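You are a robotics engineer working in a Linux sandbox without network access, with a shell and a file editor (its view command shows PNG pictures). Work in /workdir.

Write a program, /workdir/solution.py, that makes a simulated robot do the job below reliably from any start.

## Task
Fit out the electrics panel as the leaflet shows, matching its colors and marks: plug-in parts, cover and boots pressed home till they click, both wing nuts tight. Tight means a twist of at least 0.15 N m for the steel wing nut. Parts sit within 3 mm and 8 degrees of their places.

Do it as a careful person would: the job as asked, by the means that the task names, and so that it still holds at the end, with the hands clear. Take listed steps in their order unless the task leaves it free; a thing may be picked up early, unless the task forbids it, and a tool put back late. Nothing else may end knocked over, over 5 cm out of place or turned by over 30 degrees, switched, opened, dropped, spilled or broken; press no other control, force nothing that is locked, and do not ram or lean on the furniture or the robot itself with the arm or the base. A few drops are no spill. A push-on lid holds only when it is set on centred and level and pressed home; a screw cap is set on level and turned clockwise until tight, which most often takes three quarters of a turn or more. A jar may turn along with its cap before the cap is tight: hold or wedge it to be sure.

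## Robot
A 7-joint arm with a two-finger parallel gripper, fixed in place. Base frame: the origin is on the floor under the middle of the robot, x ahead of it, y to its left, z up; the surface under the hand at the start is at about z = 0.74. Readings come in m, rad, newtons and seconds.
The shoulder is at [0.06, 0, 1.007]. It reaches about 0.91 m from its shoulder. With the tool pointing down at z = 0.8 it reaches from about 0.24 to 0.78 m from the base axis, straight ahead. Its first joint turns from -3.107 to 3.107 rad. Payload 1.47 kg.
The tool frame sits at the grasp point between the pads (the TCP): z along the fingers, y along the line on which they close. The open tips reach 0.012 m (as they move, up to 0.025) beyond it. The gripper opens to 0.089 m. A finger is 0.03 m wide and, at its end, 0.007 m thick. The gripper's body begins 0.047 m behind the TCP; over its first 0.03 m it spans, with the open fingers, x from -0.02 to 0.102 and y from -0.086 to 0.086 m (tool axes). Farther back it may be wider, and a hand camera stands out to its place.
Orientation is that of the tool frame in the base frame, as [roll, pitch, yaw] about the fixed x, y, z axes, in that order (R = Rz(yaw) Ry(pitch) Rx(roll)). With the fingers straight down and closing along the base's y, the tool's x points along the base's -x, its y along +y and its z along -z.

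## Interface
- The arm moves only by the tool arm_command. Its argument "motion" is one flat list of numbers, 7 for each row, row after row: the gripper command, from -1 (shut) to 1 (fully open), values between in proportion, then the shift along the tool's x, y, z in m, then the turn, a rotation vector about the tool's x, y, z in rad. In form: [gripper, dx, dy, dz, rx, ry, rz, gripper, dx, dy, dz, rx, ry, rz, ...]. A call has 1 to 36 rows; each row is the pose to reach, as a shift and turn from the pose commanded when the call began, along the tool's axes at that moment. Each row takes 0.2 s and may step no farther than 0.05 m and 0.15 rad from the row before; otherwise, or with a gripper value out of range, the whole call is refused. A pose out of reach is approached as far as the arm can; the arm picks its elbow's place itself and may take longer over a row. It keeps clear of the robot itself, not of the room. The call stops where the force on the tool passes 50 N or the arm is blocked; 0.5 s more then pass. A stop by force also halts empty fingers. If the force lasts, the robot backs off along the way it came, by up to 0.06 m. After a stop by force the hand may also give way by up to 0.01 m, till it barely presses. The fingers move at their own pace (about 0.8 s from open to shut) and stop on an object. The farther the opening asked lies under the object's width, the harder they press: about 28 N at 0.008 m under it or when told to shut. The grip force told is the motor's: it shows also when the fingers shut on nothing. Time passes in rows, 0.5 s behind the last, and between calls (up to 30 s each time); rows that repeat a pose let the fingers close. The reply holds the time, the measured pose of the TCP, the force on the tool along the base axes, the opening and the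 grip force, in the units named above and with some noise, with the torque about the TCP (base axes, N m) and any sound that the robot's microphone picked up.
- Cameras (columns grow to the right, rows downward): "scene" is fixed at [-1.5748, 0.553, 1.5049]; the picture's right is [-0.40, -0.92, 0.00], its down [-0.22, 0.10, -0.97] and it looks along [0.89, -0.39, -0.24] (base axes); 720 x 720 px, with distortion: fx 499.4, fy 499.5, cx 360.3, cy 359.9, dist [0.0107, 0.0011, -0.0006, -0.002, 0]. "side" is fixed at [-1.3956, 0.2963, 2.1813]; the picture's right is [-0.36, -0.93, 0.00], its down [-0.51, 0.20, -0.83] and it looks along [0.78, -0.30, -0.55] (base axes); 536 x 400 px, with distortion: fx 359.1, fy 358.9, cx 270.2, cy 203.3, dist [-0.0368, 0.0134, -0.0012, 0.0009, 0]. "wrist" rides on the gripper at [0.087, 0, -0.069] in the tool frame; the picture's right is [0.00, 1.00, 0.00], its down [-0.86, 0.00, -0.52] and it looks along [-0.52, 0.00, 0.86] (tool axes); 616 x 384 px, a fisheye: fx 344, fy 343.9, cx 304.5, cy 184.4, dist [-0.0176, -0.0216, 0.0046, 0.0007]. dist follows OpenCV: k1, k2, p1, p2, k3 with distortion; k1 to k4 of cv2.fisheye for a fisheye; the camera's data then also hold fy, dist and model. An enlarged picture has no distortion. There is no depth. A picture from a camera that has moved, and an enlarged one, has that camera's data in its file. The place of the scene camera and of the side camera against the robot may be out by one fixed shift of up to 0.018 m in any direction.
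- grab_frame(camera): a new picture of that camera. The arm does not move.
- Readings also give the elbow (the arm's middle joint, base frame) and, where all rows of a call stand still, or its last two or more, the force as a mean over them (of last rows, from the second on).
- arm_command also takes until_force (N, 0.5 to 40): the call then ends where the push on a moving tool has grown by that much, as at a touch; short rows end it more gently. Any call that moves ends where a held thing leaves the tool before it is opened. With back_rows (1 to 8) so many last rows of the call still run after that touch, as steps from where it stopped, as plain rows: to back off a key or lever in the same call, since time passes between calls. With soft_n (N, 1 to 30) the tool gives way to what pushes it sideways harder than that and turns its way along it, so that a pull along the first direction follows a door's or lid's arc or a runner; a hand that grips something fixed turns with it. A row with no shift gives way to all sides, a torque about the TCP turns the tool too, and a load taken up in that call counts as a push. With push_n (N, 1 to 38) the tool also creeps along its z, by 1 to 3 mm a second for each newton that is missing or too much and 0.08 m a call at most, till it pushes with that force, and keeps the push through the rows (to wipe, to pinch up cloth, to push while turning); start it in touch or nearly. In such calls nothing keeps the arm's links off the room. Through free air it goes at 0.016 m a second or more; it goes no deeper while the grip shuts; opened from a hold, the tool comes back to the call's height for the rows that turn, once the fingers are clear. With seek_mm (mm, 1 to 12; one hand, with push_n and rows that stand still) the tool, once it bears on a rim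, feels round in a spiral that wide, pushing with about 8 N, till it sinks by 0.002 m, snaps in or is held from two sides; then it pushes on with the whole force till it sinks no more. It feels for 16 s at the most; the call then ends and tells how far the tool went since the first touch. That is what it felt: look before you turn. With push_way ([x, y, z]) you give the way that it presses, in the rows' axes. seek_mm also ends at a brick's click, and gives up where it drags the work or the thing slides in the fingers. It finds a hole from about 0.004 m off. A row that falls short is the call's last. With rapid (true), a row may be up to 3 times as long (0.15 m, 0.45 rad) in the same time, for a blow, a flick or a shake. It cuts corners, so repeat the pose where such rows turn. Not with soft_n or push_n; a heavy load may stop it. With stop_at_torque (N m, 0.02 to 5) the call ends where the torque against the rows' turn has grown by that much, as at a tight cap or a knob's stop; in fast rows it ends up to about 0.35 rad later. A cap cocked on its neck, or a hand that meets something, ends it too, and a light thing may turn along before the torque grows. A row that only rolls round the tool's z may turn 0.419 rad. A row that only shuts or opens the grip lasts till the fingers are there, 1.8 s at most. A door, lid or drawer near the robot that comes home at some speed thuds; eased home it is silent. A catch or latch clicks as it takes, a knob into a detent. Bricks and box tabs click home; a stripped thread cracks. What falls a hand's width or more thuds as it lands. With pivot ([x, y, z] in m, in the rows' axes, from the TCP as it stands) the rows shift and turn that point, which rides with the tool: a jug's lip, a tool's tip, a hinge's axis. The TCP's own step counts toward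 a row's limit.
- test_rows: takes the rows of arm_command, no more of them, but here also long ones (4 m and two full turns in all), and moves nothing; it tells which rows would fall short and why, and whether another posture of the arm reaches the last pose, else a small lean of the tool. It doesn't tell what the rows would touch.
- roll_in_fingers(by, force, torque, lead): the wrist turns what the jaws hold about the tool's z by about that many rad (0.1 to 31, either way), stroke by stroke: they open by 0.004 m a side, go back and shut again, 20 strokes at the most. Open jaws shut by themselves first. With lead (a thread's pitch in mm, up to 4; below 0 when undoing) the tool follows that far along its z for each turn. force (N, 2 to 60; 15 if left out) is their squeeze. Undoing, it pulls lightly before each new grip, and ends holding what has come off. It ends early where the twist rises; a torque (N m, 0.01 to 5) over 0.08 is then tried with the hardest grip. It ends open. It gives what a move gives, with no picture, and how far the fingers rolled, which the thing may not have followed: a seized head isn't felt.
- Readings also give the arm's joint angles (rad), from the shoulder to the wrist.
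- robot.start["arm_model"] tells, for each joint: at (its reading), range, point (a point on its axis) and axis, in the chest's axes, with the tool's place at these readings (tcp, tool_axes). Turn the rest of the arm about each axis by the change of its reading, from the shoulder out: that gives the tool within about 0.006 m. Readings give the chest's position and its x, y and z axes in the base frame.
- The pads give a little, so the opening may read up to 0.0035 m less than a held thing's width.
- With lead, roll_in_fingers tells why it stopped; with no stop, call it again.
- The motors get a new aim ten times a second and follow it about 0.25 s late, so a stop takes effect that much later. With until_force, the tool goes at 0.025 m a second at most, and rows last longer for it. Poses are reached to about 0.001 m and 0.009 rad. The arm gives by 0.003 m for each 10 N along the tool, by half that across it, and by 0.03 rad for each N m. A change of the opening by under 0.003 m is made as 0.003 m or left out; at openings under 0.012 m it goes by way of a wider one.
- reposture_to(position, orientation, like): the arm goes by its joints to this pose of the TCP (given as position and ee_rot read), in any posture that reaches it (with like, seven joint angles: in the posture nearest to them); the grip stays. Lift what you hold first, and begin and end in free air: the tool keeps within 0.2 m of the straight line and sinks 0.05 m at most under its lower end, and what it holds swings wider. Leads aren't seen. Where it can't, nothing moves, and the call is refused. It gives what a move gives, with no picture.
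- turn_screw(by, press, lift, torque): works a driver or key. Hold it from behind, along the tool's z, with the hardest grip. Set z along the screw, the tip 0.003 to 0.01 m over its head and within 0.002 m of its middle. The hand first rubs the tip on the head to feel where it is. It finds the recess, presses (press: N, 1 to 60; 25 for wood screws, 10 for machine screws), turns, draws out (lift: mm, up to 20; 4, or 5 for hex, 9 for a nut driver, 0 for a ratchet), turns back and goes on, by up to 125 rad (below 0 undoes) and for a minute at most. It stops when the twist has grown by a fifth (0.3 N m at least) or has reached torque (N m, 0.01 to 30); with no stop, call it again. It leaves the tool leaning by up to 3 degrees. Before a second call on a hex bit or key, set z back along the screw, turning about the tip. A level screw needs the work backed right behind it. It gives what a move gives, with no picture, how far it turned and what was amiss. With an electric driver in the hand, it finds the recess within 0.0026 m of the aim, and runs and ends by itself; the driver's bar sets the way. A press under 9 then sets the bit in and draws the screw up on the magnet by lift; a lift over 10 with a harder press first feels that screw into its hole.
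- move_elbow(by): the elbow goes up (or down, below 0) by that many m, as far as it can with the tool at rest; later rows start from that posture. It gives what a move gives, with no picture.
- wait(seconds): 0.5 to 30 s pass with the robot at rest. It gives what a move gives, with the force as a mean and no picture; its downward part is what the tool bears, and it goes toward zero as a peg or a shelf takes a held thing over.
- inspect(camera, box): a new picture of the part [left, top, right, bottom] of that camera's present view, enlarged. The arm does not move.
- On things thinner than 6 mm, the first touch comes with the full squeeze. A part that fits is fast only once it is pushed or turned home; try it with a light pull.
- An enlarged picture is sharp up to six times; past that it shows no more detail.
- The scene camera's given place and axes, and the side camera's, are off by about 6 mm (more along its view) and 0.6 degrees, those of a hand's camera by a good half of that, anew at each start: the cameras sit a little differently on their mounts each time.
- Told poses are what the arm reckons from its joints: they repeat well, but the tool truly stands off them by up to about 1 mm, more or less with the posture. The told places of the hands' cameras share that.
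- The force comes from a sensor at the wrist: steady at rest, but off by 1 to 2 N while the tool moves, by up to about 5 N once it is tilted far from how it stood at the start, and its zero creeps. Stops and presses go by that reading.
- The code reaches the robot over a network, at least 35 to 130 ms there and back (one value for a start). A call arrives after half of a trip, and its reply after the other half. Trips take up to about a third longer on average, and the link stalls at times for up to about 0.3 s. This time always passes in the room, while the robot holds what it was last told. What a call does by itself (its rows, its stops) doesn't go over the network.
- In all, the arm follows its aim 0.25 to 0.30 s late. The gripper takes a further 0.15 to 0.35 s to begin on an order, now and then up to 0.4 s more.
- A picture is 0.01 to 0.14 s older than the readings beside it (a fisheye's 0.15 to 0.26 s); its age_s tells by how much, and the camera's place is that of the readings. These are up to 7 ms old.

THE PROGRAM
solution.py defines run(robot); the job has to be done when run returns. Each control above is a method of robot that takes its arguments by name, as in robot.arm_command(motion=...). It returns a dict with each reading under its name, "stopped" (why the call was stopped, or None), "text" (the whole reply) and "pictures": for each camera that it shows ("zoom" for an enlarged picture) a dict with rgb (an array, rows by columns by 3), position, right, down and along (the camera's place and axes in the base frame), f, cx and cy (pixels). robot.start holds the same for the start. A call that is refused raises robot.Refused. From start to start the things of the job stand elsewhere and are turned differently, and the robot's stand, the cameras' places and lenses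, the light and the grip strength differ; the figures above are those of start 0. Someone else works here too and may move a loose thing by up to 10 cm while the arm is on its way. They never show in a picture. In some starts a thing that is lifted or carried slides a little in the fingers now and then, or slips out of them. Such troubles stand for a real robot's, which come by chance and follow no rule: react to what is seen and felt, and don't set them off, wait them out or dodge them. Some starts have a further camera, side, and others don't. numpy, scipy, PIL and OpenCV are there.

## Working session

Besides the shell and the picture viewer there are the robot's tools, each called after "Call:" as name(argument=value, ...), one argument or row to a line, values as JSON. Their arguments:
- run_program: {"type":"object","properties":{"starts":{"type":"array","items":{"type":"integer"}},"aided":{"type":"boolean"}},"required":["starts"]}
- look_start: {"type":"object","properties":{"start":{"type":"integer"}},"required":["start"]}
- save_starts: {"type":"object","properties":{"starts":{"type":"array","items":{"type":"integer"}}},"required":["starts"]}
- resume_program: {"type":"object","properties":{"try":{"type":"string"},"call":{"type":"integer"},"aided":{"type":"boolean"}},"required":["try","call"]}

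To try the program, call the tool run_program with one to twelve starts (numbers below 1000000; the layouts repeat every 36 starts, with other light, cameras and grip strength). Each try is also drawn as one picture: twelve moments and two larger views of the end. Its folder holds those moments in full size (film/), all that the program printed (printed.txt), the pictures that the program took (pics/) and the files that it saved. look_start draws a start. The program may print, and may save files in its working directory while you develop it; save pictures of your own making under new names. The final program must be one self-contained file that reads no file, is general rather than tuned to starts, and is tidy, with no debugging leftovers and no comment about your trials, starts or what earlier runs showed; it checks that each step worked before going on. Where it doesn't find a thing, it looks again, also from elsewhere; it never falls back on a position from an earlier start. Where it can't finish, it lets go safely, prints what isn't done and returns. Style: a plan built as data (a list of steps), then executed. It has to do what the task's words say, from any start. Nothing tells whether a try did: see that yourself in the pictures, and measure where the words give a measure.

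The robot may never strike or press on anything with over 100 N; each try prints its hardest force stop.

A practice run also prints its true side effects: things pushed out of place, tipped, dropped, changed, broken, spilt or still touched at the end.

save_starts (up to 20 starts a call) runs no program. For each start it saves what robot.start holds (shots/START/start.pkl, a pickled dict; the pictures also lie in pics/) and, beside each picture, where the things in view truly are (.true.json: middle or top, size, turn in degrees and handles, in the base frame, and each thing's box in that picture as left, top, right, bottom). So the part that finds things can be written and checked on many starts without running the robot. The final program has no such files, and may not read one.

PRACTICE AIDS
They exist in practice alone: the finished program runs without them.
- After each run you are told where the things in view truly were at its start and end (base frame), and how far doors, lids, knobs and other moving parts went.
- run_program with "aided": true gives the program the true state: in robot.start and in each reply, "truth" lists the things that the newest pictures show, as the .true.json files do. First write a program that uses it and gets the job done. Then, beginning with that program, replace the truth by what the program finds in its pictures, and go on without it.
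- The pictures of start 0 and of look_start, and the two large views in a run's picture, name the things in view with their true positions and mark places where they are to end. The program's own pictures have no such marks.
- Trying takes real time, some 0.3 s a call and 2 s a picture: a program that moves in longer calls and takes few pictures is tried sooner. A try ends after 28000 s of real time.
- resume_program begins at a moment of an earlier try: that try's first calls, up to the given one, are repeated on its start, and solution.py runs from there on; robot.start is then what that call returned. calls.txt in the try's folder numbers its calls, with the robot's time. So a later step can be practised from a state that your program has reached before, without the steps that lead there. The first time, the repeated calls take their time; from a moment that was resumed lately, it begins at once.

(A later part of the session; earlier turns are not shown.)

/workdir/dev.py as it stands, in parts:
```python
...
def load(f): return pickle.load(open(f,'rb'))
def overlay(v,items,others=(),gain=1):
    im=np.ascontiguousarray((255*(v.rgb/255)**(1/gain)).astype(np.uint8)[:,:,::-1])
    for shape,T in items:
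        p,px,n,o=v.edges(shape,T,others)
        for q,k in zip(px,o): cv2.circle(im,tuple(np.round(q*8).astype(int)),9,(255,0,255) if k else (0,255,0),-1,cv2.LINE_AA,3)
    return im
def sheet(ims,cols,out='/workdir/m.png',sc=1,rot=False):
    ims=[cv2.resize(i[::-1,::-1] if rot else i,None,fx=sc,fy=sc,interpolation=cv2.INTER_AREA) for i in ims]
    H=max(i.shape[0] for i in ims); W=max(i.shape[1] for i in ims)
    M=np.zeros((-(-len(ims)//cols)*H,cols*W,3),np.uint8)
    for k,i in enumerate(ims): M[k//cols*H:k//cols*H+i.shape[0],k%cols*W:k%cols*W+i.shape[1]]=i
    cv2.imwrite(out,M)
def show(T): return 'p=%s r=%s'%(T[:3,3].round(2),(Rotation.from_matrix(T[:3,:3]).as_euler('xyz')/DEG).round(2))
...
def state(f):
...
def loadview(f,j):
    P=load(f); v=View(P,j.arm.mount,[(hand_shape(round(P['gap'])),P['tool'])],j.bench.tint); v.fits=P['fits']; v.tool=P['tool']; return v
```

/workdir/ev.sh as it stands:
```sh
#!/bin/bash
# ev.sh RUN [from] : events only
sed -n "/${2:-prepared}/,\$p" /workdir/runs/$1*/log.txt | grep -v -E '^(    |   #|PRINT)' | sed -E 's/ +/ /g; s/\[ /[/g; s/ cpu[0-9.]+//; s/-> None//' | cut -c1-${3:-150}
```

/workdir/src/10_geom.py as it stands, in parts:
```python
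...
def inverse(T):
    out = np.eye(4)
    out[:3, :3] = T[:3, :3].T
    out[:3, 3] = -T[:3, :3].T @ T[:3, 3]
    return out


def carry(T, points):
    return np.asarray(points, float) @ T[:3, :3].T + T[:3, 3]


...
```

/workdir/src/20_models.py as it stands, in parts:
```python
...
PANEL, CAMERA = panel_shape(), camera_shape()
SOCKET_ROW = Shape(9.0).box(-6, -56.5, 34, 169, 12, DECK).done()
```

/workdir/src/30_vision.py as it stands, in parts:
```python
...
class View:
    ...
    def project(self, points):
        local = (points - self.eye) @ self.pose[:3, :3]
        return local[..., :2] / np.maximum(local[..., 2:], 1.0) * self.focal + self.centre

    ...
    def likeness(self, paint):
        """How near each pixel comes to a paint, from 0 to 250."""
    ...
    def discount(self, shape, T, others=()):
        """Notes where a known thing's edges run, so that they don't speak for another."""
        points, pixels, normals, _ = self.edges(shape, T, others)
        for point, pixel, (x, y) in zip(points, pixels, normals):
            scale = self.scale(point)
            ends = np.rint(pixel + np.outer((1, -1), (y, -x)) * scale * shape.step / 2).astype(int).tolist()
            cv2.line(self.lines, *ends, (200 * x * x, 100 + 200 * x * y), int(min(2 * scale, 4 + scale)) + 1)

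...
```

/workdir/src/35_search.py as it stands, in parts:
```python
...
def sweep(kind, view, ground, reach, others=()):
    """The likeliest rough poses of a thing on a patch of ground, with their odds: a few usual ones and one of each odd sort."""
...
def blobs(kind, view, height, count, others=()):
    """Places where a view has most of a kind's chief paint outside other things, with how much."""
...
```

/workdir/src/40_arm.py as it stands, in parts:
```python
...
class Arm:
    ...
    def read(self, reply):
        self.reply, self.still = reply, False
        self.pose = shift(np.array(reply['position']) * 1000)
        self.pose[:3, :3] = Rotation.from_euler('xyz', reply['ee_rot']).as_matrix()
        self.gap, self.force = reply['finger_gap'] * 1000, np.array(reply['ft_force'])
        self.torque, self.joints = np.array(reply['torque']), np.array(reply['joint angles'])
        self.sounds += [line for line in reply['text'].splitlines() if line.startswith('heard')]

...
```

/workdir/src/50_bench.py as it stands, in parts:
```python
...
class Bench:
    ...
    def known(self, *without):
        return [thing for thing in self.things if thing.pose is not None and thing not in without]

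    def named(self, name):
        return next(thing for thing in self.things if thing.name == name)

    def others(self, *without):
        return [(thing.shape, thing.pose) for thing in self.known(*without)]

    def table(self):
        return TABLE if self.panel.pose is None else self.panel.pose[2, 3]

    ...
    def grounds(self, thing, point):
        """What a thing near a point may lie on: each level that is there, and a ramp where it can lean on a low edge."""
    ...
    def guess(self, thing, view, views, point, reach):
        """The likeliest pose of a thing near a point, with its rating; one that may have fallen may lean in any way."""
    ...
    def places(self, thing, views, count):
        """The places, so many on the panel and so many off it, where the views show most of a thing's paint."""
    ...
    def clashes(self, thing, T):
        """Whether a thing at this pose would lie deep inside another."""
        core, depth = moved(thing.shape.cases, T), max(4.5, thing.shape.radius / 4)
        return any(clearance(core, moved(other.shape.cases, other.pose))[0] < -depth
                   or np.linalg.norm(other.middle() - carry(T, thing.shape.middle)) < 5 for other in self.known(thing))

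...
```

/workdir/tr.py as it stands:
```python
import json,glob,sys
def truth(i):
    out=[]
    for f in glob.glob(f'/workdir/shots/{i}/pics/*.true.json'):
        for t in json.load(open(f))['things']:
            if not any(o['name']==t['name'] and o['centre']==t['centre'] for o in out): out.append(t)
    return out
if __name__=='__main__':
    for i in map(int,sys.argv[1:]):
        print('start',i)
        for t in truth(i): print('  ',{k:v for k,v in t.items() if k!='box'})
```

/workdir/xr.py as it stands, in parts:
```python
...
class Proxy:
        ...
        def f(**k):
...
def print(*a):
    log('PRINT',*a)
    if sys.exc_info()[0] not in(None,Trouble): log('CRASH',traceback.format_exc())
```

```bash
cd /workdir; sed -n 1,75p runs/052_start152/log.txt | grep -v '^   #' | cut -c1-200; python3 - <<'E'
exec(open('dev.py').read())
import glob
fs=sorted(glob.glob('runs/052_start152/state*.pkl'),key=lambda f:int(f.split('state')[1][:-4]))
S=load(fs[-1]); j=state(fs[0])
P=j.bench.panel.pose
for (n,c),t in S['truth'].items():
    if 'cover' in n: print(n,carry(inverse(P),np.array(c)*1000),t)
from tr import truth
for t in truth(8):
    if 'cover' in t['name']: print(t, carry(inverse(P),np.array(t['centre'])*1000))
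E
```

```text
overlook() -> [10]  cpu0.7
overlook() -> [10]  cpu0.7
examine(cover) -> 0.35 p[-149.5 -316.7   -9.2] r[0.1 0.1 0. ]  cpu0.8
=== snapshot 90 prepared t 132 real 176 cpu 32 MB 483
    mount p[-1.3  3.4 -2.7] r[ 0.  -0.3  0.2] p[390.9 415.3 740.8] r[-0.1 -0.1 45. ]
    panel p[0. 0. 0.] r[0. 0. 0.] 
    leaflet p[272. -68.   0.] r[ 0.  0. -1.] 
    rest p[-21.  443.3   0.7] r[ 0.1 -0.1 93. ] 
    pad p[-20.9 443.3  15. ] r[0.1 0.1 3. ] TRUE[ 0.3  0.  -0.1] tilt0
    rack p[-149.9 -286.5   -1.3] r[0.1 0.1 0.1] 
    battery p[ 21.7 265.6   0.4] r[  -0.1   -0.1 -179.5] TRUE[ 0.5  0.5 -1.3] tilt0
    bar p[-17.7 377.4  14.7] r[0.1 0.1 2.9] TRUE[ 0.4 -0.8  0.1] tilt0
    ignition unit p[ -25.9 -469.     6.4] r[-1.9  2.7 83.9] 
    cover p[-149.5 -316.7   -9.2] r[0.1 0.1 0. ] 
    flasher p[-157.5  -41.6   14.7] r[-92.1  -1.5 -90.4] 
    cradle p[  25.1 -236.5   -1.1] r[ 0.1  0.1 -0.1] 
    relay p[-200.1 -355.2   13.1] r[-89.7  -0.2 -10.4] TRUE[ 0.4 -0.4 -0.1] tilt90
    relay p[-179.3   77.9   13.6] r[-90.2   0.2 -87.4] TRUE[ 0.3 -0.8  0. ] tilt90
    relay p[-196.3 -131.4   14.7] r[-89.7  -0.2  64.2] TRUE[ 0.7 -0.3 -1.4] tilt90
    red boot p[-90.  228.9  -1. ] r[  0.2  -1.1 -47.1] TRUE[ 0.7 -0.6  0.2] tilt0
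    black boot p[-146.3  -91.8   -0.3] r[ -0.8   1.1 -42. ] TRUE[ 0.5 -0.1 -0.9] tilt0
    green fuse p[ -17.8 -331.5    1.7] r[ 94.4   0.9 -65.5] TRUE[ 0.2 -0.7  0.3] tilt90
    red fuse p[133.6 -15.2   2.8] r[91.   0.5 27.7] TRUE[ 0.1 -0.2 -0.8] tilt90
    yellow fuse p[-145.4    1.     2.5] r[ 90.7   0.1 -94.4] TRUE[ 0.7 -0.4 -0. ] tilt90
    beige fuse p[ 6.8 86.9  8.7] r[  92.     0.  -173.1] TRUE[-0.  -0.4 -0.2] tilt90
    blue fuse p[-135.5 -428.9    2.1] r[  89.9   -0.  -139.4] TRUE[ 0.5 -1.5 -0.3] tilt90
    white fuse p[-215.3  -43.     3.6] r[94.6  0.6 86. ] TRUE[ 0.7 -0.6 -0.9] tilt90
    wing nut p[-154.5  284.5    6.6] r[ 88.7   1.1 -99.3] TRUE[ 0.3 -0.4 -0.9] tilt90
    wing nut p[135.4 195.8   6.6] r[ 89.9 -14.9 -95. ] TRUE[ 0.1 -0.1 -1.3] tilt90
examine(beige fuse) -> 0.69 p[ 6.9 86.6  9. ] r[  89.9   -0.1 -173.2] TRUE[-0.4 -0.2 -0.7] tilt90 cpu0.5
aside(beige fuse) -> move 1.1 w19 -> L0 p[ -62.7 -220.7    2.3] r[ 90.1  -0.1 105. ]  cpu1.4
take(beige fuse) -> None pick L0 cpu0.3
```

View /workdir/runs/052_start152/film.png

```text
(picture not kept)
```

```bash
cd /workdir; ls runs/052_start152/v00*.jpg | head -60 | xargs -n1 basename | tr '\n' ' '; grep -n 'after step 11' -A60 runs/052_start152/log.txt | cut -c1-120 | grep -v '^[0-9]*-   #' | head -30; python3 - <<'E'
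exec(open('dev.py').read())
import glob
fs=sorted(glob.glob('runs/052_start152/v00*.pkl'))
print(len(fs))
ims=[load(f)['rgb'][::-1,::-1,::-1].copy() for f in fs[-12:-2]]
for i,f in zip(ims,fs[-12:-2]): cv2.putText(i,f[-8:-4],(5,25),0,0.8,(0,0,255),2)
sheet(ims,4,sc=0.75)
E
```

```text
v0003.jpg v0006.jpg v0009.jpg v0012.jpg v0015.jpg v0019.jpg v0022.jpg v0025.jpg v0028.jpg v0031.jpg v0034.jpg v0037.jpg v0040.jpg v0043.jpg v0046.jpg v0049.jpg v0052.jpg v0056.jpg v0059.jpg v0062.jpg v0065.jpg v0068.jpg v0071.jpg v0074.jpg v0077.jpg v0080.jpg v0083.jpg v0087.jpg v0090.jpg v0093.jpg v0096.jpg 828:=== snapshot 990 after step 11 white fuse t 1296 real 1101 cpu 110 MB 483
831-examine(cover) -> 0.36 p[-149.8 -316.9   -9.6] r[0.1 0.1 0.2]  cpu0.8
832-aside TROUBLE there is no way to grip the cover
833-next_move TROUBLE there is no way to grip the cover
834-PRINT trying again: there is no way to grip the cover
835-recover() -> None  cpu0.0
838-examine(cover) -> 0.37 p[-150.  -316.7   -9.6] r[0.1 0.1 0.2]  cpu0.8
841-search(cover) -> [7]  cpu1.3
844-examine(cover) -> 0.31 p[-149.9 -302.7   -9.5] r[0.1 0.1 0.2]  cpu0.8
847-examine(cover) -> 0.36 p[-150.5 -256.2   -9.6] r[0.1 0.1 0.2]  cpu0.7
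850-examine(cover) -> 0.20 p[-149.2 -313.9   -8.6] r[0.1 0.1 0.9]  cpu0.6
861-overlook() -> [10]  cpu0.6
865-examine(cover) -> 0.35 p[-150.  -256.3   -9.7] r[0.1 0.1 0.2]  cpu0.8
866-aside TROUBLE there is no way to grip the cover
867-next_move TROUBLE there is no way to grip the cover
868-PRINT trying again: there is no way to grip the cover
869-recover() -> None  cpu0.0
872-examine(cover) -> 0.35 p[-150.2 -256.2   -9.6] r[0.1 0.1 0.2]  cpu0.8
875-search(cover) -> [7]  cpu1.4
886-overlook() -> [10]  cpu0.6
31
```

View /workdir/m.png

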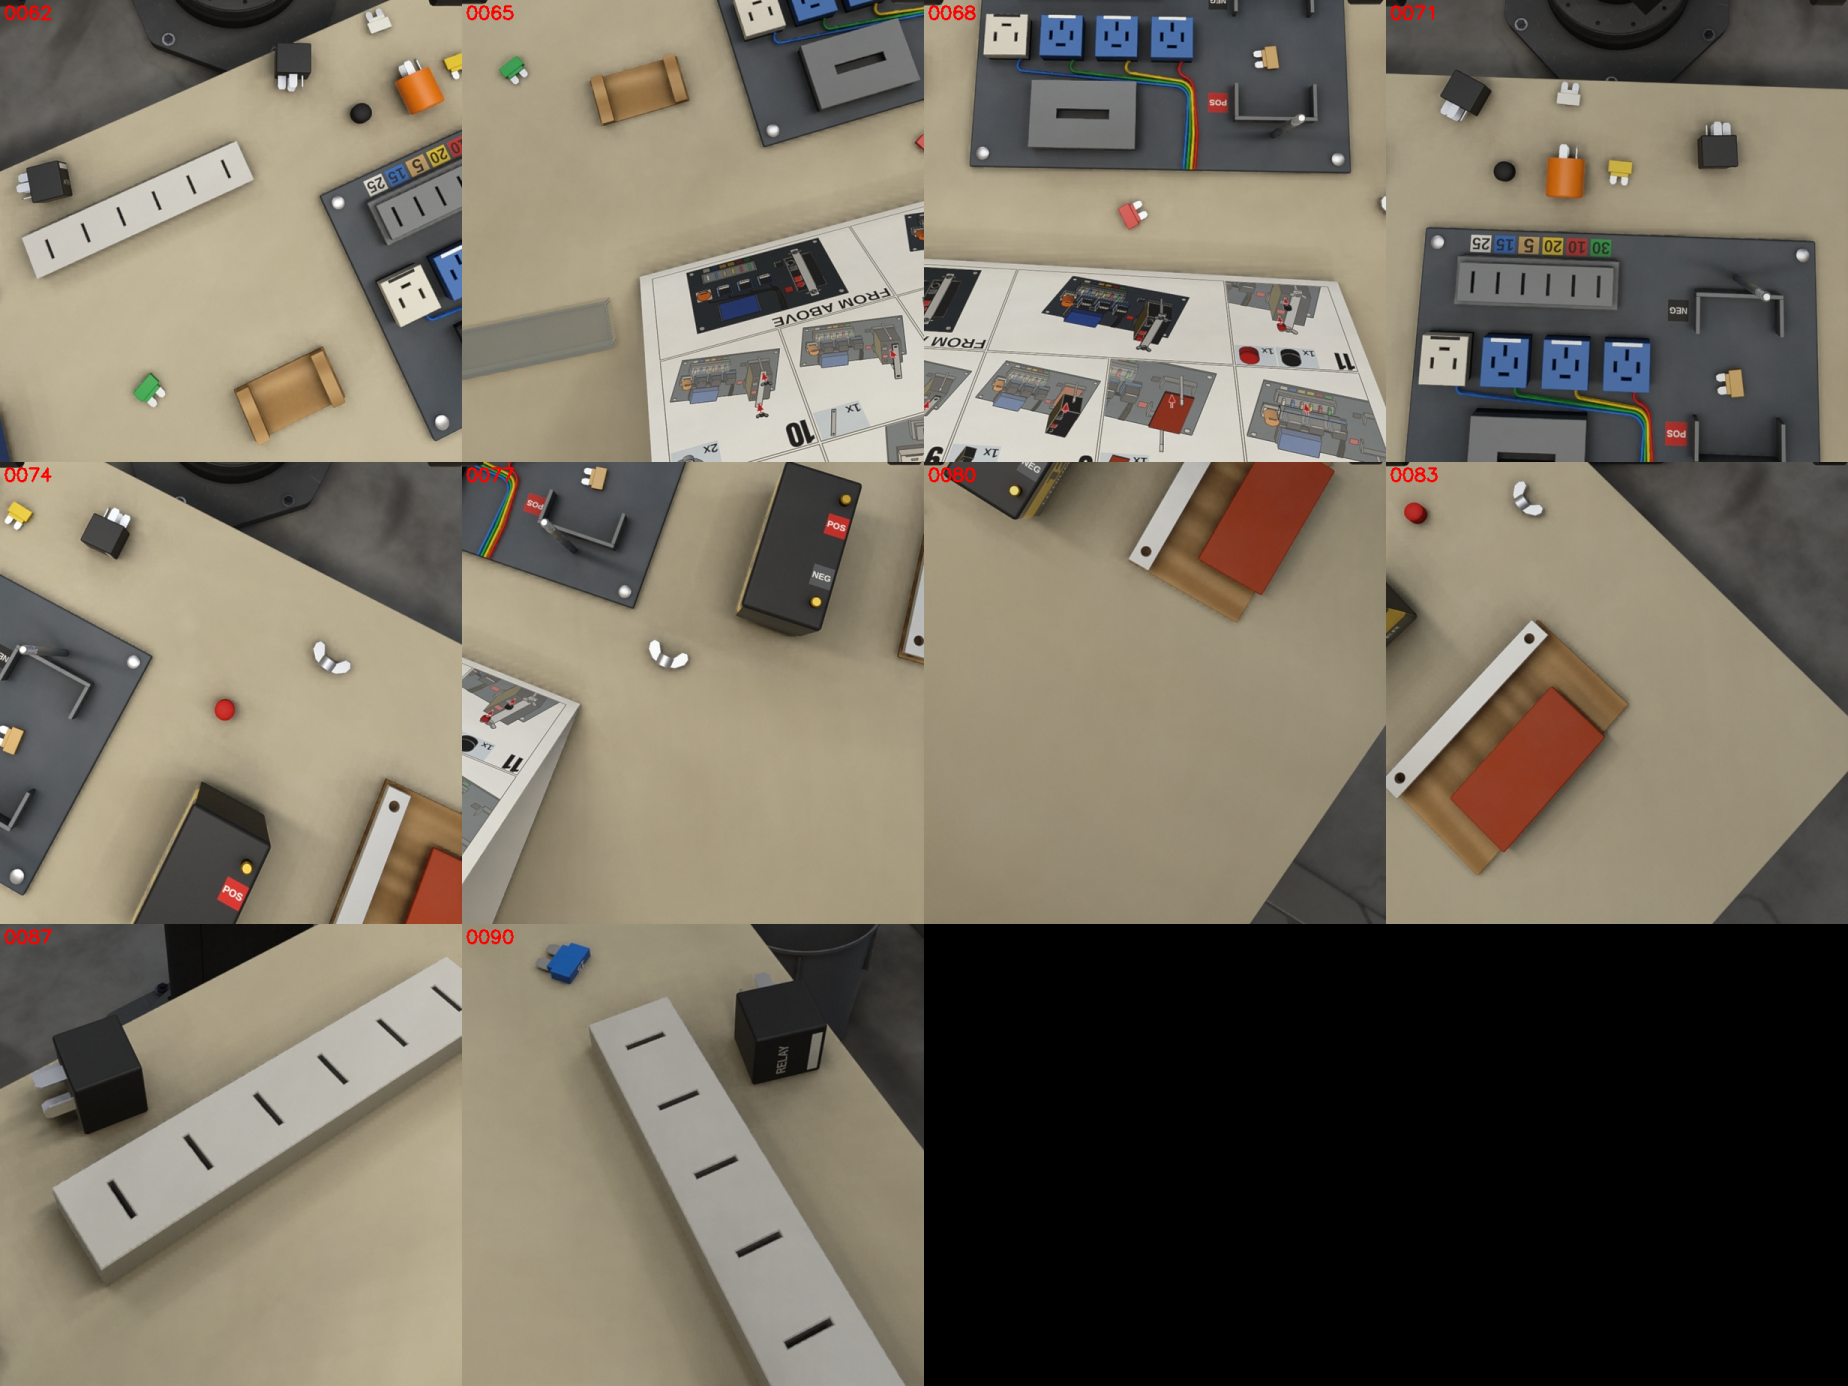

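```bash
cd /workdir; cat > t64.py <<'E'
exec(open('dev.py').read())
j=state('runs/052_start152/state90.pkl'); b=j.bench; P=b.panel.pose
nos=[52,56,59,62,65,68,71,74,77,80,83]
V=[loadview('runs/052_start152/v%04d.pkl'%n,j) for n in nos[1:]]
for v in V: v.discount(PANEL,P)
c=b.named('cover'); c.pose=None
for point,view in b.places(c,V,3):
    m,T=b.guess(c,view,V,point,0.75*c.shape.radius)
    print(carry(inverse(P),point),V.index(view),round(m,2),show(inverse(P)@T),b.clashes(c,T))
sheet([v.rgb[::-1,::-1,::-1].copy() for v in V[:4]]+[cv2.cvtColor(v.likeness('clear'),cv2.COLOR_GRAY2BGR)[::-1,::-1].copy() for v in V[:4]],4,sc=0.6)
E
python3 t64.py
```

```text
[ 192.77 -334.11   17.91] 3 0.13 p=[ 236.67 -325.43   -0.6 ] r=[ 0.09 -0.08 85.18] False
[-256.81 -255.21   18.72] 2 0.15 p=[-306.27 -243.92    0.09] r=[ 0.09 -0.09 89.66] False
[-261.17  251.84   19.5 ] 6 0.13 p=[-298.55  232.62    0.81] r=[ 0.09 -0.09 89.99] False
[ 60.01 -39.71  18.57] 5 0.02 p=[ 40.08 -88.71  -0.28] r=[  0.04   0.12 -25.79] True
```

View /workdir/m.png

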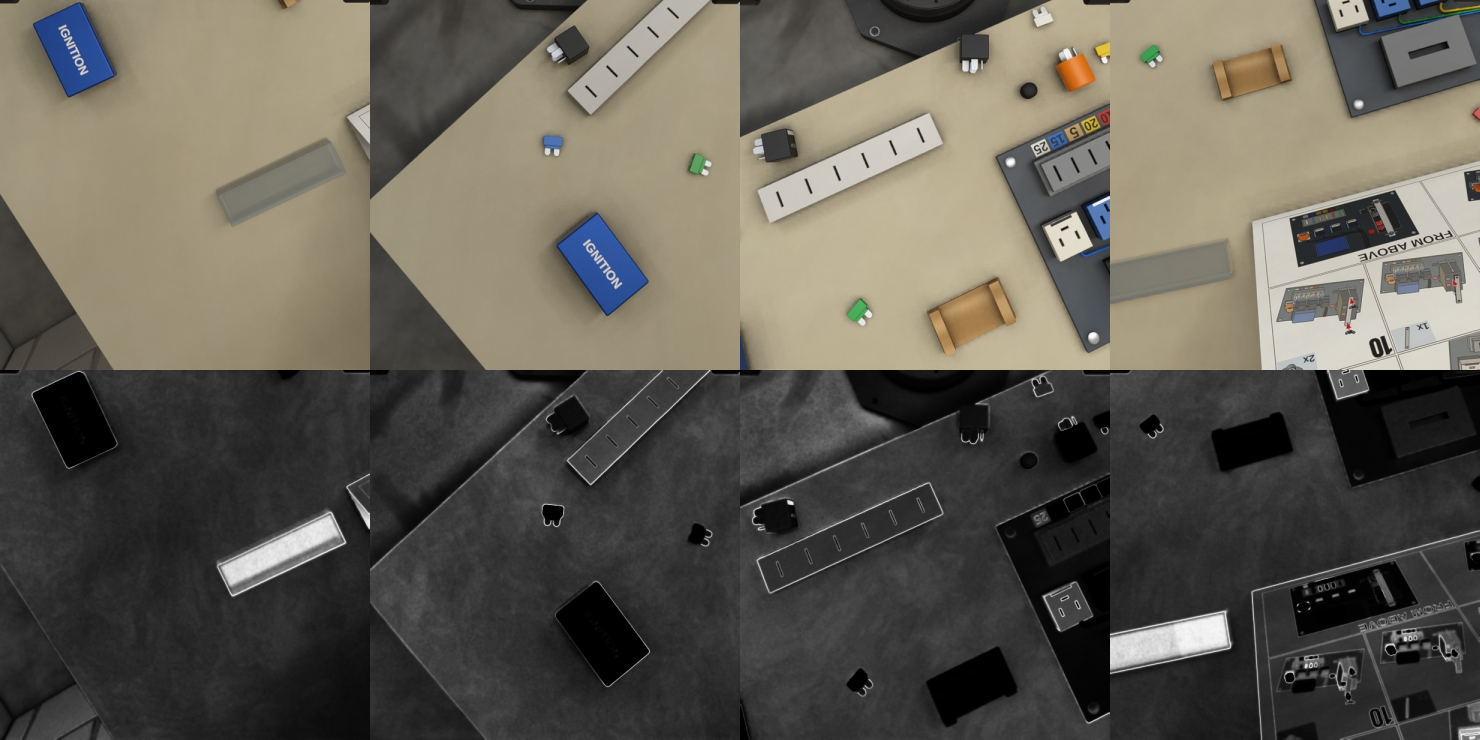

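```bash
cd /workdir; cat >> t64.py <<'E'
masks=[(o.shape,o.pose) for o in b.known(c,b.panel)]+[(SOCKET_ROW,P)]
for k,v in enumerate(V):
    for m,p,bare in blobs(c.kind,v,b.table()+19,20,masks)[:2]: print(k,round(m,2),carry(inverse(P),p),round(bare,2),v.project(p))
print(len(blobs(c.kind,V[0],b.table()+19,20,[])),blobs(c.kind,V[0],b.table()+19,20,[])[:1])
E
python3 t64.py
```

```text
[ 192.77 -334.11   17.91] 3 0.13 p=[ 236.67 -325.43   -0.6 ] r=[ 0.09 -0.08 85.18] False
[-256.81 -255.21   18.72] 2 0.15 p=[-306.27 -243.92    0.09] r=[ 0.09 -0.09 89.66] False
[-261.17  251.84   19.5 ] 6 0.13 p=[-298.55  232.62    0.81] r=[ 0.09 -0.09 89.99] False
[ 60.01 -39.71  18.57] 5 0.02 p=[ 40.08 -88.71  -0.28] r=[  0.04   0.12 -25.79] True
0 0.41 [ 188.06 -342.05   18.19] 0.74 [112.09 330.83]
0 0.13 [ 237.08 -648.29   17.65] 0.43 [510.97   2.72]
1 0.12 [-190.47 -417.     18.65] 0.57 [359.52 450.34]
1 0.12 [-201.2  -280.43   18.88] 0.53 [210.32 612.51]
2 0.17 [-256.96 -255.25   19.  ] 0.25 [451.16 522.64]
2 0.12 [  73.3  -226.36   18.54] 0.62 [171.71   2.75]
3 0.49 [ 192.64 -334.17   18.19] 0.66 [469.43 171.27]
3 0.12 [ -34.16 -185.32   18.77] 0.64 [326.83 612.03]
4 0.13 [  59.27 -185.82   18.62] 0.56 [613.57 464.12]
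4 0.12 [ -34.62 -181.94   18.77] 0.49 [594.08 613.57]
5 0.16 [ -39.84 -170.89   18.8 ] 0.37 [613.33 204.11]
5 0.14 [  41.44 -162.3    18.69] 0.23 [613.33  48.22]
6 0.16 [-261.23  251.7    19.78] 0.29 [152.29 522.88]
6 0.14 [-136.95  405.87   19.83] 0.63 [  2.75 210.8 ]
7 0.15 [-80.24 319.22  19.61] 0.56 [ 48.18 612.83]
7 0.13 [137.54  29.77  18.84] 0.5 [612.83 431.11]
8 0.14 [-94.33 502.25  19.91] 0.56 [  2.72 595.85]
8 0.12 [ 55.11 604.14  19.84] 0.78 [  2.72 286.39]
9 0.15 [-203.24  602.2    20.23] 0.61 [  2.75 236.93]
9 0.14 [ 23.7  507.09  19.74] 0.7 [406.06  61.3 ]
12 [(np.float32(0.4001428), array([765.74, 306.4 , 759.8 ]), np.float32(0.74475557))]
```

```bash
cd /workdir; cat > t65.py <<'E'
exec(open('dev.py').read())
j=state('runs/052_start152/state90.pkl'); b=j.bench; P=b.panel.pose
nos=[56,59,62,65,68,71,74,77,80,83]
V=[loadview('runs/052_start152/v%04d.pkl'%n,j) for n in nos]
for v in V: v.discount(PANEL,P)
c=b.named('cover'); c.pose=None
point=carry(P,(190,-340,18))
ims=[]
for k in (0,3):
    m,T=b.guess(c,V[k],V,point,0.75*c.shape.radius); print(m,show(inverse(P)@T),b.clashes(c,T),[show(inverse(P)@g) for g in b.grounds(c,point)])
    for odds,S in sweep(c.kind,V[k],b.grounds(c,point)[0],48,b.others(c)): print('   ',show(inverse(P)@S))
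    ims.append(overlay(V[k],[(c.shape,T),(b.named('leaflet').shape,b.named('leaflet').pose)]))
sheet(ims,2,rot=True)
E
python3 t65.py
```

```text
0.6887923359998356 p=[ 188.05 -366.16    0.2 ] r=[ 0.08  0.09 -5.32] False ['p=[ 189.97 -339.97   -0.81] r=[  0.     0.12 -44.99]']
    p=[ 189.97 -364.99   -0.85] r=[0.09 0.08 3.01]
    p=[ 189.98 -373.33   -0.87] r=[ 0.07  0.1  -8.99]
    p=[ 189.98 -373.33   -0.87] r=[  0.05   0.11 -20.99]
0.12950634338128086 p=[ 236.67 -325.45   -0.61] r=[ 0.09 -0.08 85.16] False ['p=[ 189.97 -339.97   -0.81] r=[  0.     0.12 -44.99]']
    p=[ 235.84 -319.12   -0.85] r=[ 0.07 -0.1  99.01]
    p=[ 231.67 -331.63   -0.87] r=[ 0.12 -0.04 63.01]
    p=[ 235.84 -327.46   -0.87] r=[ 0.09 -0.08 87.01]
```

View /workdir/m.png

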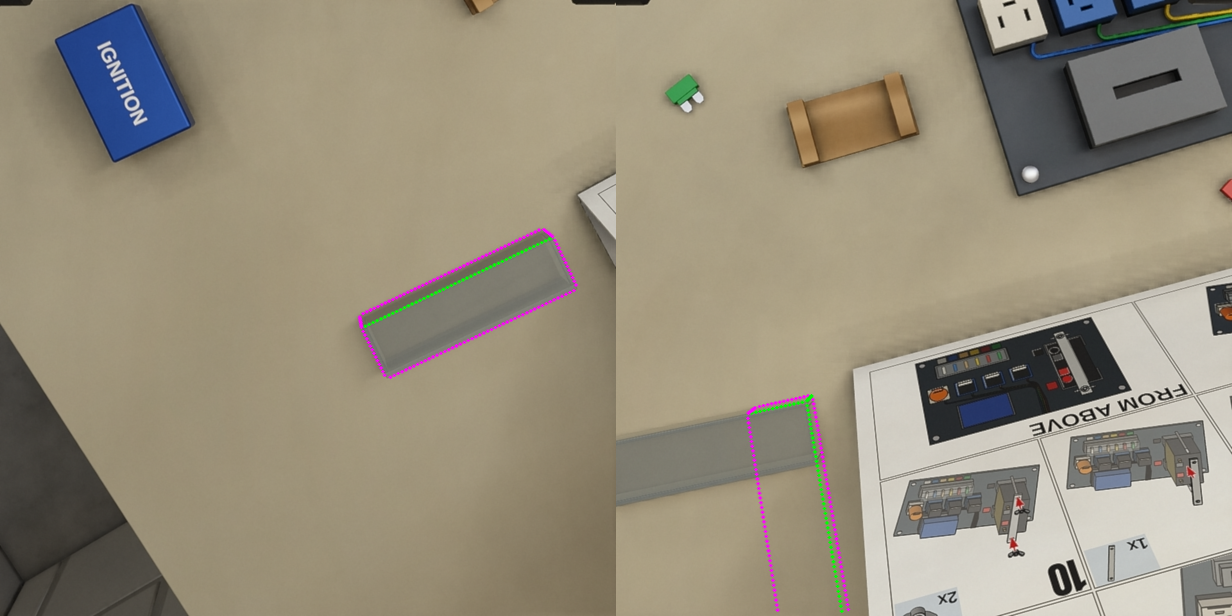

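```bash
cd /workdir; ./ev.sh 052_start154 'after step 10' 170 | head -70; echo; ./ev.sh 052_start153 'after step 11' 170 | head -40
```

```text
=== snapshot 1075 after step 10 blue fuse t 1477 real 1376 cpu 204 MB 356
examine(rack) -> 0.69 p[-135.6 -283.6 1.9] r[-0.2 0.4 4.1]
examine(white fuse) -> 0.74 p[-206.7 -241.1 4.8] r[90.4 0.1 99.4] TRUE[0.4 -1.7 0.7] tilt90
next_move(white fuse) -> move 1.2 w19 -> L0 p[-67.2 -109.3 28.5] r[90. 0. -45.]
take(white fuse)  pick L0
bring TROUBLE the arm fell short (the held thing left the tool; the commanded pose is now the measured one)
recover() 
examine(rack) -> 0.69 p[-135.5 -283.6 1.9] r[-0.2 0.4 4.1]
examine(white fuse) -> 0.05 p[-206.6 -241.6 4.8] r[90.4 0.1 99.5] TRUE[-603.1 255.6 -739.3] tilt90
search(white fuse) -> [13]
search(white fuse) -> [12]
overlook() -> [10]
examine(white fuse) -> 0.29 p[31.4 306.2 9.4] r[-0.4 -0.2 -91.7] TRUE[-379.1 -296.4 -750.2] tilt90
examine(white fuse) -> 0.50 p[-148.1 -364.5 9.7] r[24.6 -14.1 85.7] TRUE[-731.3 302.5 -746.7] tilt90
aside(white fuse) -> drag L20u p[-125.7 -340.6 27.3] r[179.6 -20.2 -89.9] g62 way [6. -22. 0.]
next_move(white fuse) -> drag L20u p[-125.7 -340.6 27.3] r[179.6 -20.2 -89.9] g62 way [6. -22. 0.]
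drag(white fuse) 
examine(white fuse) -> 0.39 p[-147.5 -372.7 10.6] r[32. 41.4 115.6] TRUE[-735.2 306.2 -746.8] tilt90
aside(white fuse) -> drag L0 p[-142.1 -370.1 44. ] r[179.6 -0.2 -90. ] g0 way [-20. 0. 0.]
next_move(white fuse) -> drag L0 p[-142.1 -370.1 44. ] r[179.6 -0.2 -90. ] g0 way [-20. 0. 0.]
drag(white fuse) 
examine(white fuse) -> 0.05 p[-167.1 -373.5 11.9] r[121.9 89.6 -154. ] TRUE[-721.2 320.5 -746.2] tilt90
search(white fuse) -> [7]
overlook() -> [10]
examine(white fuse) -> 0.51 p[21.9 306.8 9.5] r[28. -21.2 167.7] TRUE[-372. -291.6 -749.9] tilt90
aside(white fuse) -> drag L0 p[18.4 312.9 42.6] r[179.8 0.4 -0. ] g0 way [-0. -35. 0.]
next_move(white fuse) -> drag L0 p[18.4 312.9 42.6] r[179.8 0.4 -0. ] g0 way [-0. -35. 0.]
drag(white fuse) 
examine(white fuse) -> 0.36 p[19.8 285.7 1.4] r[90.4 0.2 87.7] TRUE[-387.6 -275.6 -739.3] tilt90
next_move(white fuse) -> move 4.6 w19 -> L0 p[73.9 -30. 48.5] r[90. 0. 135.]
take TROUBLE something is in the way of the fingers at the white fuse
recover() 
examine(rack) -> 0.69 p[-135.2 -283.7 1.9] r[-0.2 0.4 4. ]
examine(white fuse) -> 0.38 p[19.8 284.9 1.4] r[90.4 0.2 88.7] TRUE[-388.2 -275.1 -739.3] tilt90
next_move(white fuse) -> move 5.0 w19 -> L0 p[73.9 -30. 48.5] r[90. 0. 135.]
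take TROUBLE something is in the way of the fingers at the white fuse
recover() 
examine(rack) -> 0.67 p[-135.1 -283.7 1.9] r[-0.2 0.4 4. ]
examine(white fuse) -> 0.38 p[20.1 286.1 1.4] r[90.4 0.2 88.6] TRUE[-387.5 -276.2 -739.3] tilt90
next_move(white fuse) -> move 5.1 w19 -> L0 p[73.9 -30. 48.5] r[90. 0. 135.]
take TROUBLE something is in the way of the fingers at the white fuse
recover() 
STEP FAILED 11 white fuse it went wrong 4 times
recover() 
=== snapshot 1294 end t 2014 real 2148 cpu 648 MB 363

=== snapshot 756 after step 11 white fuse t 1055 real 912 cpu 80 MB 324
examine(cover) -> 0.77 p[149.2 -122.9 -0.1] r[0.1 -0. 9.8]
next_move(cover) -> move 0.3 w34 -> L0 p[-62. -59.5 18. ] r[0. 0. 0.]
take(cover)  pick L0
bring TROUBLE the arm fell short (stopped in row 3: the held thing left the tool; the commanded pose is now the measured one)
recover() 
examine(cover) -> 0.54 p[118.2 -125.2 12.2] r[81.3 89.9 79.9]
aside TROUBLE there is no way to grip the cover
next_move TROUBLE there is no way to grip the cover
recover() 
examine(cover) -> 0.64 p[118.7 -125.2 16.8] r[80.9 89.9 79.9]
aside(cover) -> drag L20u p[142.9 -89.7 25.1] r[180. -20.1 90. ] g62 way [11. -20. -0.]
next_move(cover) -> drag L20u p[142.9 -89.7 25.1] r[180. -20.1 90. ] g62 way [11. -20. -0.]
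drag(cover) 
examine(cover) -> 0.59 p[146. -127.4 16.8] r[-98.8 89.9 79.9]
aside(cover) -> drag L0 p[109.4 -144.1 24.7] r[180. -0.1 90. ] g0 way [20. 11. 0.]
next_move(cover) -> drag L0 p[109.4 -144.1 24.7] r[180. -0.1 90. ] g0 way [20. 11. 0.]
drag(cover) 
examine(cover) -> 0.63 p[144.4 -124.5 16.8] r[79.5 89.9 79.9]
aside(cover) -> drag L0 p[176.5 -48.1 24.9] r[179.9 -0. 165. ] g0 way [-6. -22. -0.]
next_move(cover) -> drag L0 p[176.5 -48.1 24.9] r[179.9 -0. 165. ] g0 way [-6. -22. -0.]
drag(cover) 
examine(cover) -> 0.76 p[137.4 -143.5 16.8] r[79.2 89.9 79.9]
aside(cover) -> drag L0 p[180.3 -125.4 24.7] r[-179.9 0.1 -60. ] g0 way [-20. -11. -0.]
next_move(cover) -> drag L0 p[180.3 -125.4 24.7] r[-179.9 0.1 -60. ] g0 way [-20. -11. -0.]
drag(cover) 
examine(cover) -> 0.69 p[124.7 -146.4 16.8] r[75.7 89.9 79.9]
aside(cover) -> drag L0 p[136.4 -224.5 24.6] r[179.9 0. 180. ] g0 way [0. 23. 0.]
next_move(cover) -> drag L0 p[136.4 -224.5 24.6] r[179.9 0. 180. ] g0 way [0. 23. 0.]
drag(cover) 
examine(cover) -> 0.73 p[125.4 -126.7 16.8] r[76.5 89.9 79.9]
aside(cover) -> drag L0 p[109.6 -133.8 24.7] r[180. -0.1 90. ] g0 way [22. 6. 0.]
next_move(cover) -> drag L0 p[109.6 -133.8 24.7] r[180. -0.1 90. ] g0 way [22. 6. 0.]
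drag(cover) 
examine(cover) -> 0.61 p[144.8 -124.4 13. ] r[78.7 89.9 79.9]
recover() 
examine(cover) -> 0.77 p[144.6 -124.6 16.8] r[78.7 89.9 79.9]
aside(cover) -> drag L0 p[187.4 -155.5 24.7] r[179.9 0.1 -135. ] g0 way [-16. 16. 0.]
next_move(cover) -> drag L0 p[187.4 -155.5 24.7] r[179.9 0.1 -135. ] g0 way [-16. 16. 0.]
drag(cover) 
```

```bash
cd /workdir; sed -n '/after step 11/,$p' runs/052_start153/log.txt | cut -c1-170 | head -42; ls runs/052_start153/v0[78]*.jpg | xargs -n1 basename | tr '\n' ' '
```

```text
=== snapshot 756 after step 11 white fuse t 1055 real 912 cpu 80 MB 324
   #757 t1058 rep  p[ 201.3 -132.3  204.8] F[ 0.6 -0.1 -0.2] M[0.03 0.09 0.01] g12.0  
   #760 t1062 rep  p[149.9 -70.1 205.3] F[ 0.8  0.  -0.2] M[-0.01  0.09 -0.02] g12.0  
examine(cover) -> 0.77 p[ 149.2 -122.9   -0.1] r[ 0.1 -0.   9.8]  cpu0.4
next_move(cover) -> move 0.3 w34 -> L0 p[-62.  -59.5  18. ] r[0. 0. 0.]  cpu0.1
   #763 t1065 arm2  p[150.  -70.3 205.3] F[ 0.7  0.2 -0.2] M[-0.02  0.08 -0.02] g42.8  
   #764 t1066 rep  p[ 149.2 -124.7   63.1] F[ 0.7  0.1 -0.4] M[0.   0.08 0.  ] g42.8  
   #767 t1068 arm1  p[ 148.6 -123.9   55.9] F[ 0.6  0.2 -0.2] M[-0.01  0.06  0.02] g42.8  
   #768 t1070 arm6 {'until_force': 6} p[ 149.2 -124.5   28.4] F[ 0.5  0.2 -0.1] M[-0.02  0.06  0.02] g42.8  
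   #769 t1072 arm2  p[ 149.2 -124.5   28.6] F[0.6 0.  0.6] M[-0.07  0.09  0.  ] g34.0  
   #770 t1073 arm3  p[ 149.3 -124.8   63.7] F[ 0.7 -0.1 -0.4] M[0.02 0.08 0.01] g34.0  
take(cover) -> None pick L0 cpu0.2
   #771 t1075 arm3  p[ 149.6 -124.7  129.4] F[ 0.7  0.1 -0.2] M[0.   0.09 0.  ] g23.9 stopped in row 3: the held thing left the tool 
bring TROUBLE the arm fell short (stopped in row 3: the held thing left the tool; the commanded pose is now the measured one)
PRINT trying again: the arm fell short (stopped in row 3: the held thing left the tool; the commanded pose is now the measured one)
   #772 t1076 arm3  p[ 149.2 -124.3  164.1] F[ 0.5  0.2 -0.1] M[-0.02  0.06  0.  ] g23.9  
recover() -> None  cpu0.0
   #773 t1079 rep  p[ 201.  -132.4  205.4] F[0.8 0.3 0. ] M[-0.04  0.1   0.02] g23.9  
   #776 t1083 rep  p[149.5 -69.9 206.4] F[0.6 0.1 0.1] M[ 0.    0.08 -0.02] g23.9  
examine(cover) -> 0.54 p[ 118.2 -125.2   12.2] r[81.3 89.9 79.9]  cpu4.6
aside TROUBLE there is no way to grip the cover
next_move TROUBLE there is no way to grip the cover
PRINT trying again: there is no way to grip the cover
recover() -> None  cpu0.0
   #779 t1091 rep  p[ 182.7 -127.7  206.9] F[0.8 0.2 0. ] M[0.   0.11 0.01] g23.9  
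   #782 t1095 rep  p[ 119.1 -178.3  206.3] F[ 0.6  0.1 -0.1] M[-0.01  0.08  0.02] g23.9  
examine(cover) -> 0.64 p[ 118.7 -125.2   16.8] r[80.9 89.9 79.9]  cpu0.4
aside(cover) -> drag L20u p[142.9 -89.7  25.1] r[180.  -20.1  90. ] g62 way [ 11. -20.  -0.]  cpu1.2
next_move(cover) -> drag L20u p[142.9 -89.7  25.1] r[180.  -20.1  90. ] g62 way [ 11. -20.  -0.]  cpu1.2
   #785 t1100 arm2  p[ 119.5 -178.1  206.4] F[ 0.6  0.2 -0.2] M[0.   0.08 0.02] g62.1  
   #786 t1104 rep  p[142.9 -89.7  89.1] F[ 0.3  0.  -0.1] M[0.01 0.05 0.03] g62.1  
   #787 t1105 arm1  p[143.7 -89.7  60.8] F[ 0.6  0.3 -0.4] M[-0.02  0.06  0.04] g62.1  
   #788 t1106 arm1  p[142.9 -89.6  42.6] F[ 0.6  0.3 -0.1] M[-0.03  0.08  0.04] g62.1  
   #789 t1108 arm8 {'until_force': 3} p[143.3 -90.1  25.3] F[ 0.6  0.3 -0.3] M[-0.01  0.07  0.05] g62.1  
   #790 t1110 arm5 {'until_force': 15} p[ 153.8 -110.    24.9] F[ 0.6  0.4 -0.2] M[-0.02  0.08  0.05] g62.1  
   #791 t1111 arm1  p[ 153.7 -107.9   24.6] F[ 0.5  0.5 -0.4] M[-0.03  0.06  0.04] g62.1  
   #792 t1112 arm3  p[ 152.6 -107.9   59.8] F[ 0.5  0.2 -0.2] M[0.   0.06 0.03] g62.1  
drag(cover) -> None  cpu0.1
   #793 t1113 arm1  p[ 153.3 -108.4   89.7] F[ 1.1  0.3 -0.1] M[-0.01  0.15  0.07] g62.1  
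   #794 t1116 rep  p[ 194.7 -147.1  211.1] F[ 0.7  0.3 -0.1] M[-0.02  0.09  0.01] g62.1  
   #797 t1120 rep  p[ 132.2 -197.4  211. ] F[ 0.7  0.3 -0.2] M[-0.02  0.1   0.03] g62.1  
examine(cover) -> 0.59 p[ 146.  -127.4   16.8] r[-98.8  89.9  79.9]  cpu5.0
v0700.jpg v0703.jpg v0706.jpg v0715.jpg v0716.jpg v0726.jpg v0729.jpg v0733.jpg v0742.jpg v0743.jpg v0759.jpg v0762.jpg v0766.jpg v0775.jpg v0778.jpg v0781.jpg v0784.jpg v0796.jpg v0799.jpg v0811.jpg v0814.jpg v0825.jpg v0828.jpg v0839.jpg v0842.jpg v0853.jpg v0856.jpg v0867.jpg v0870.jpg v0873.jpg v0876.jpg v0887.jpg v0890.jpg 
```

```bash
cd /workdir; cat > t66.py <<'E'
exec(open('dev.py').read())
ims=[]
for n in (759,762,781,784,796,799):
    im=load('runs/052_start153/v%04d.pkl'%n)['rgb'][::-1,::-1,::-1].astype(np.float32)
    m=np.median(im.reshape(-1,3),0); im=np.clip((im-m)*2.2+150,0,255).astype(np.uint8).copy()
    cv2.putText(im,str(n),(5,25),0,0.8,(0,0,255),2); ims.append(im)
sheet(ims,3)
E
python3 t66.py
```

```text
(no output)
```

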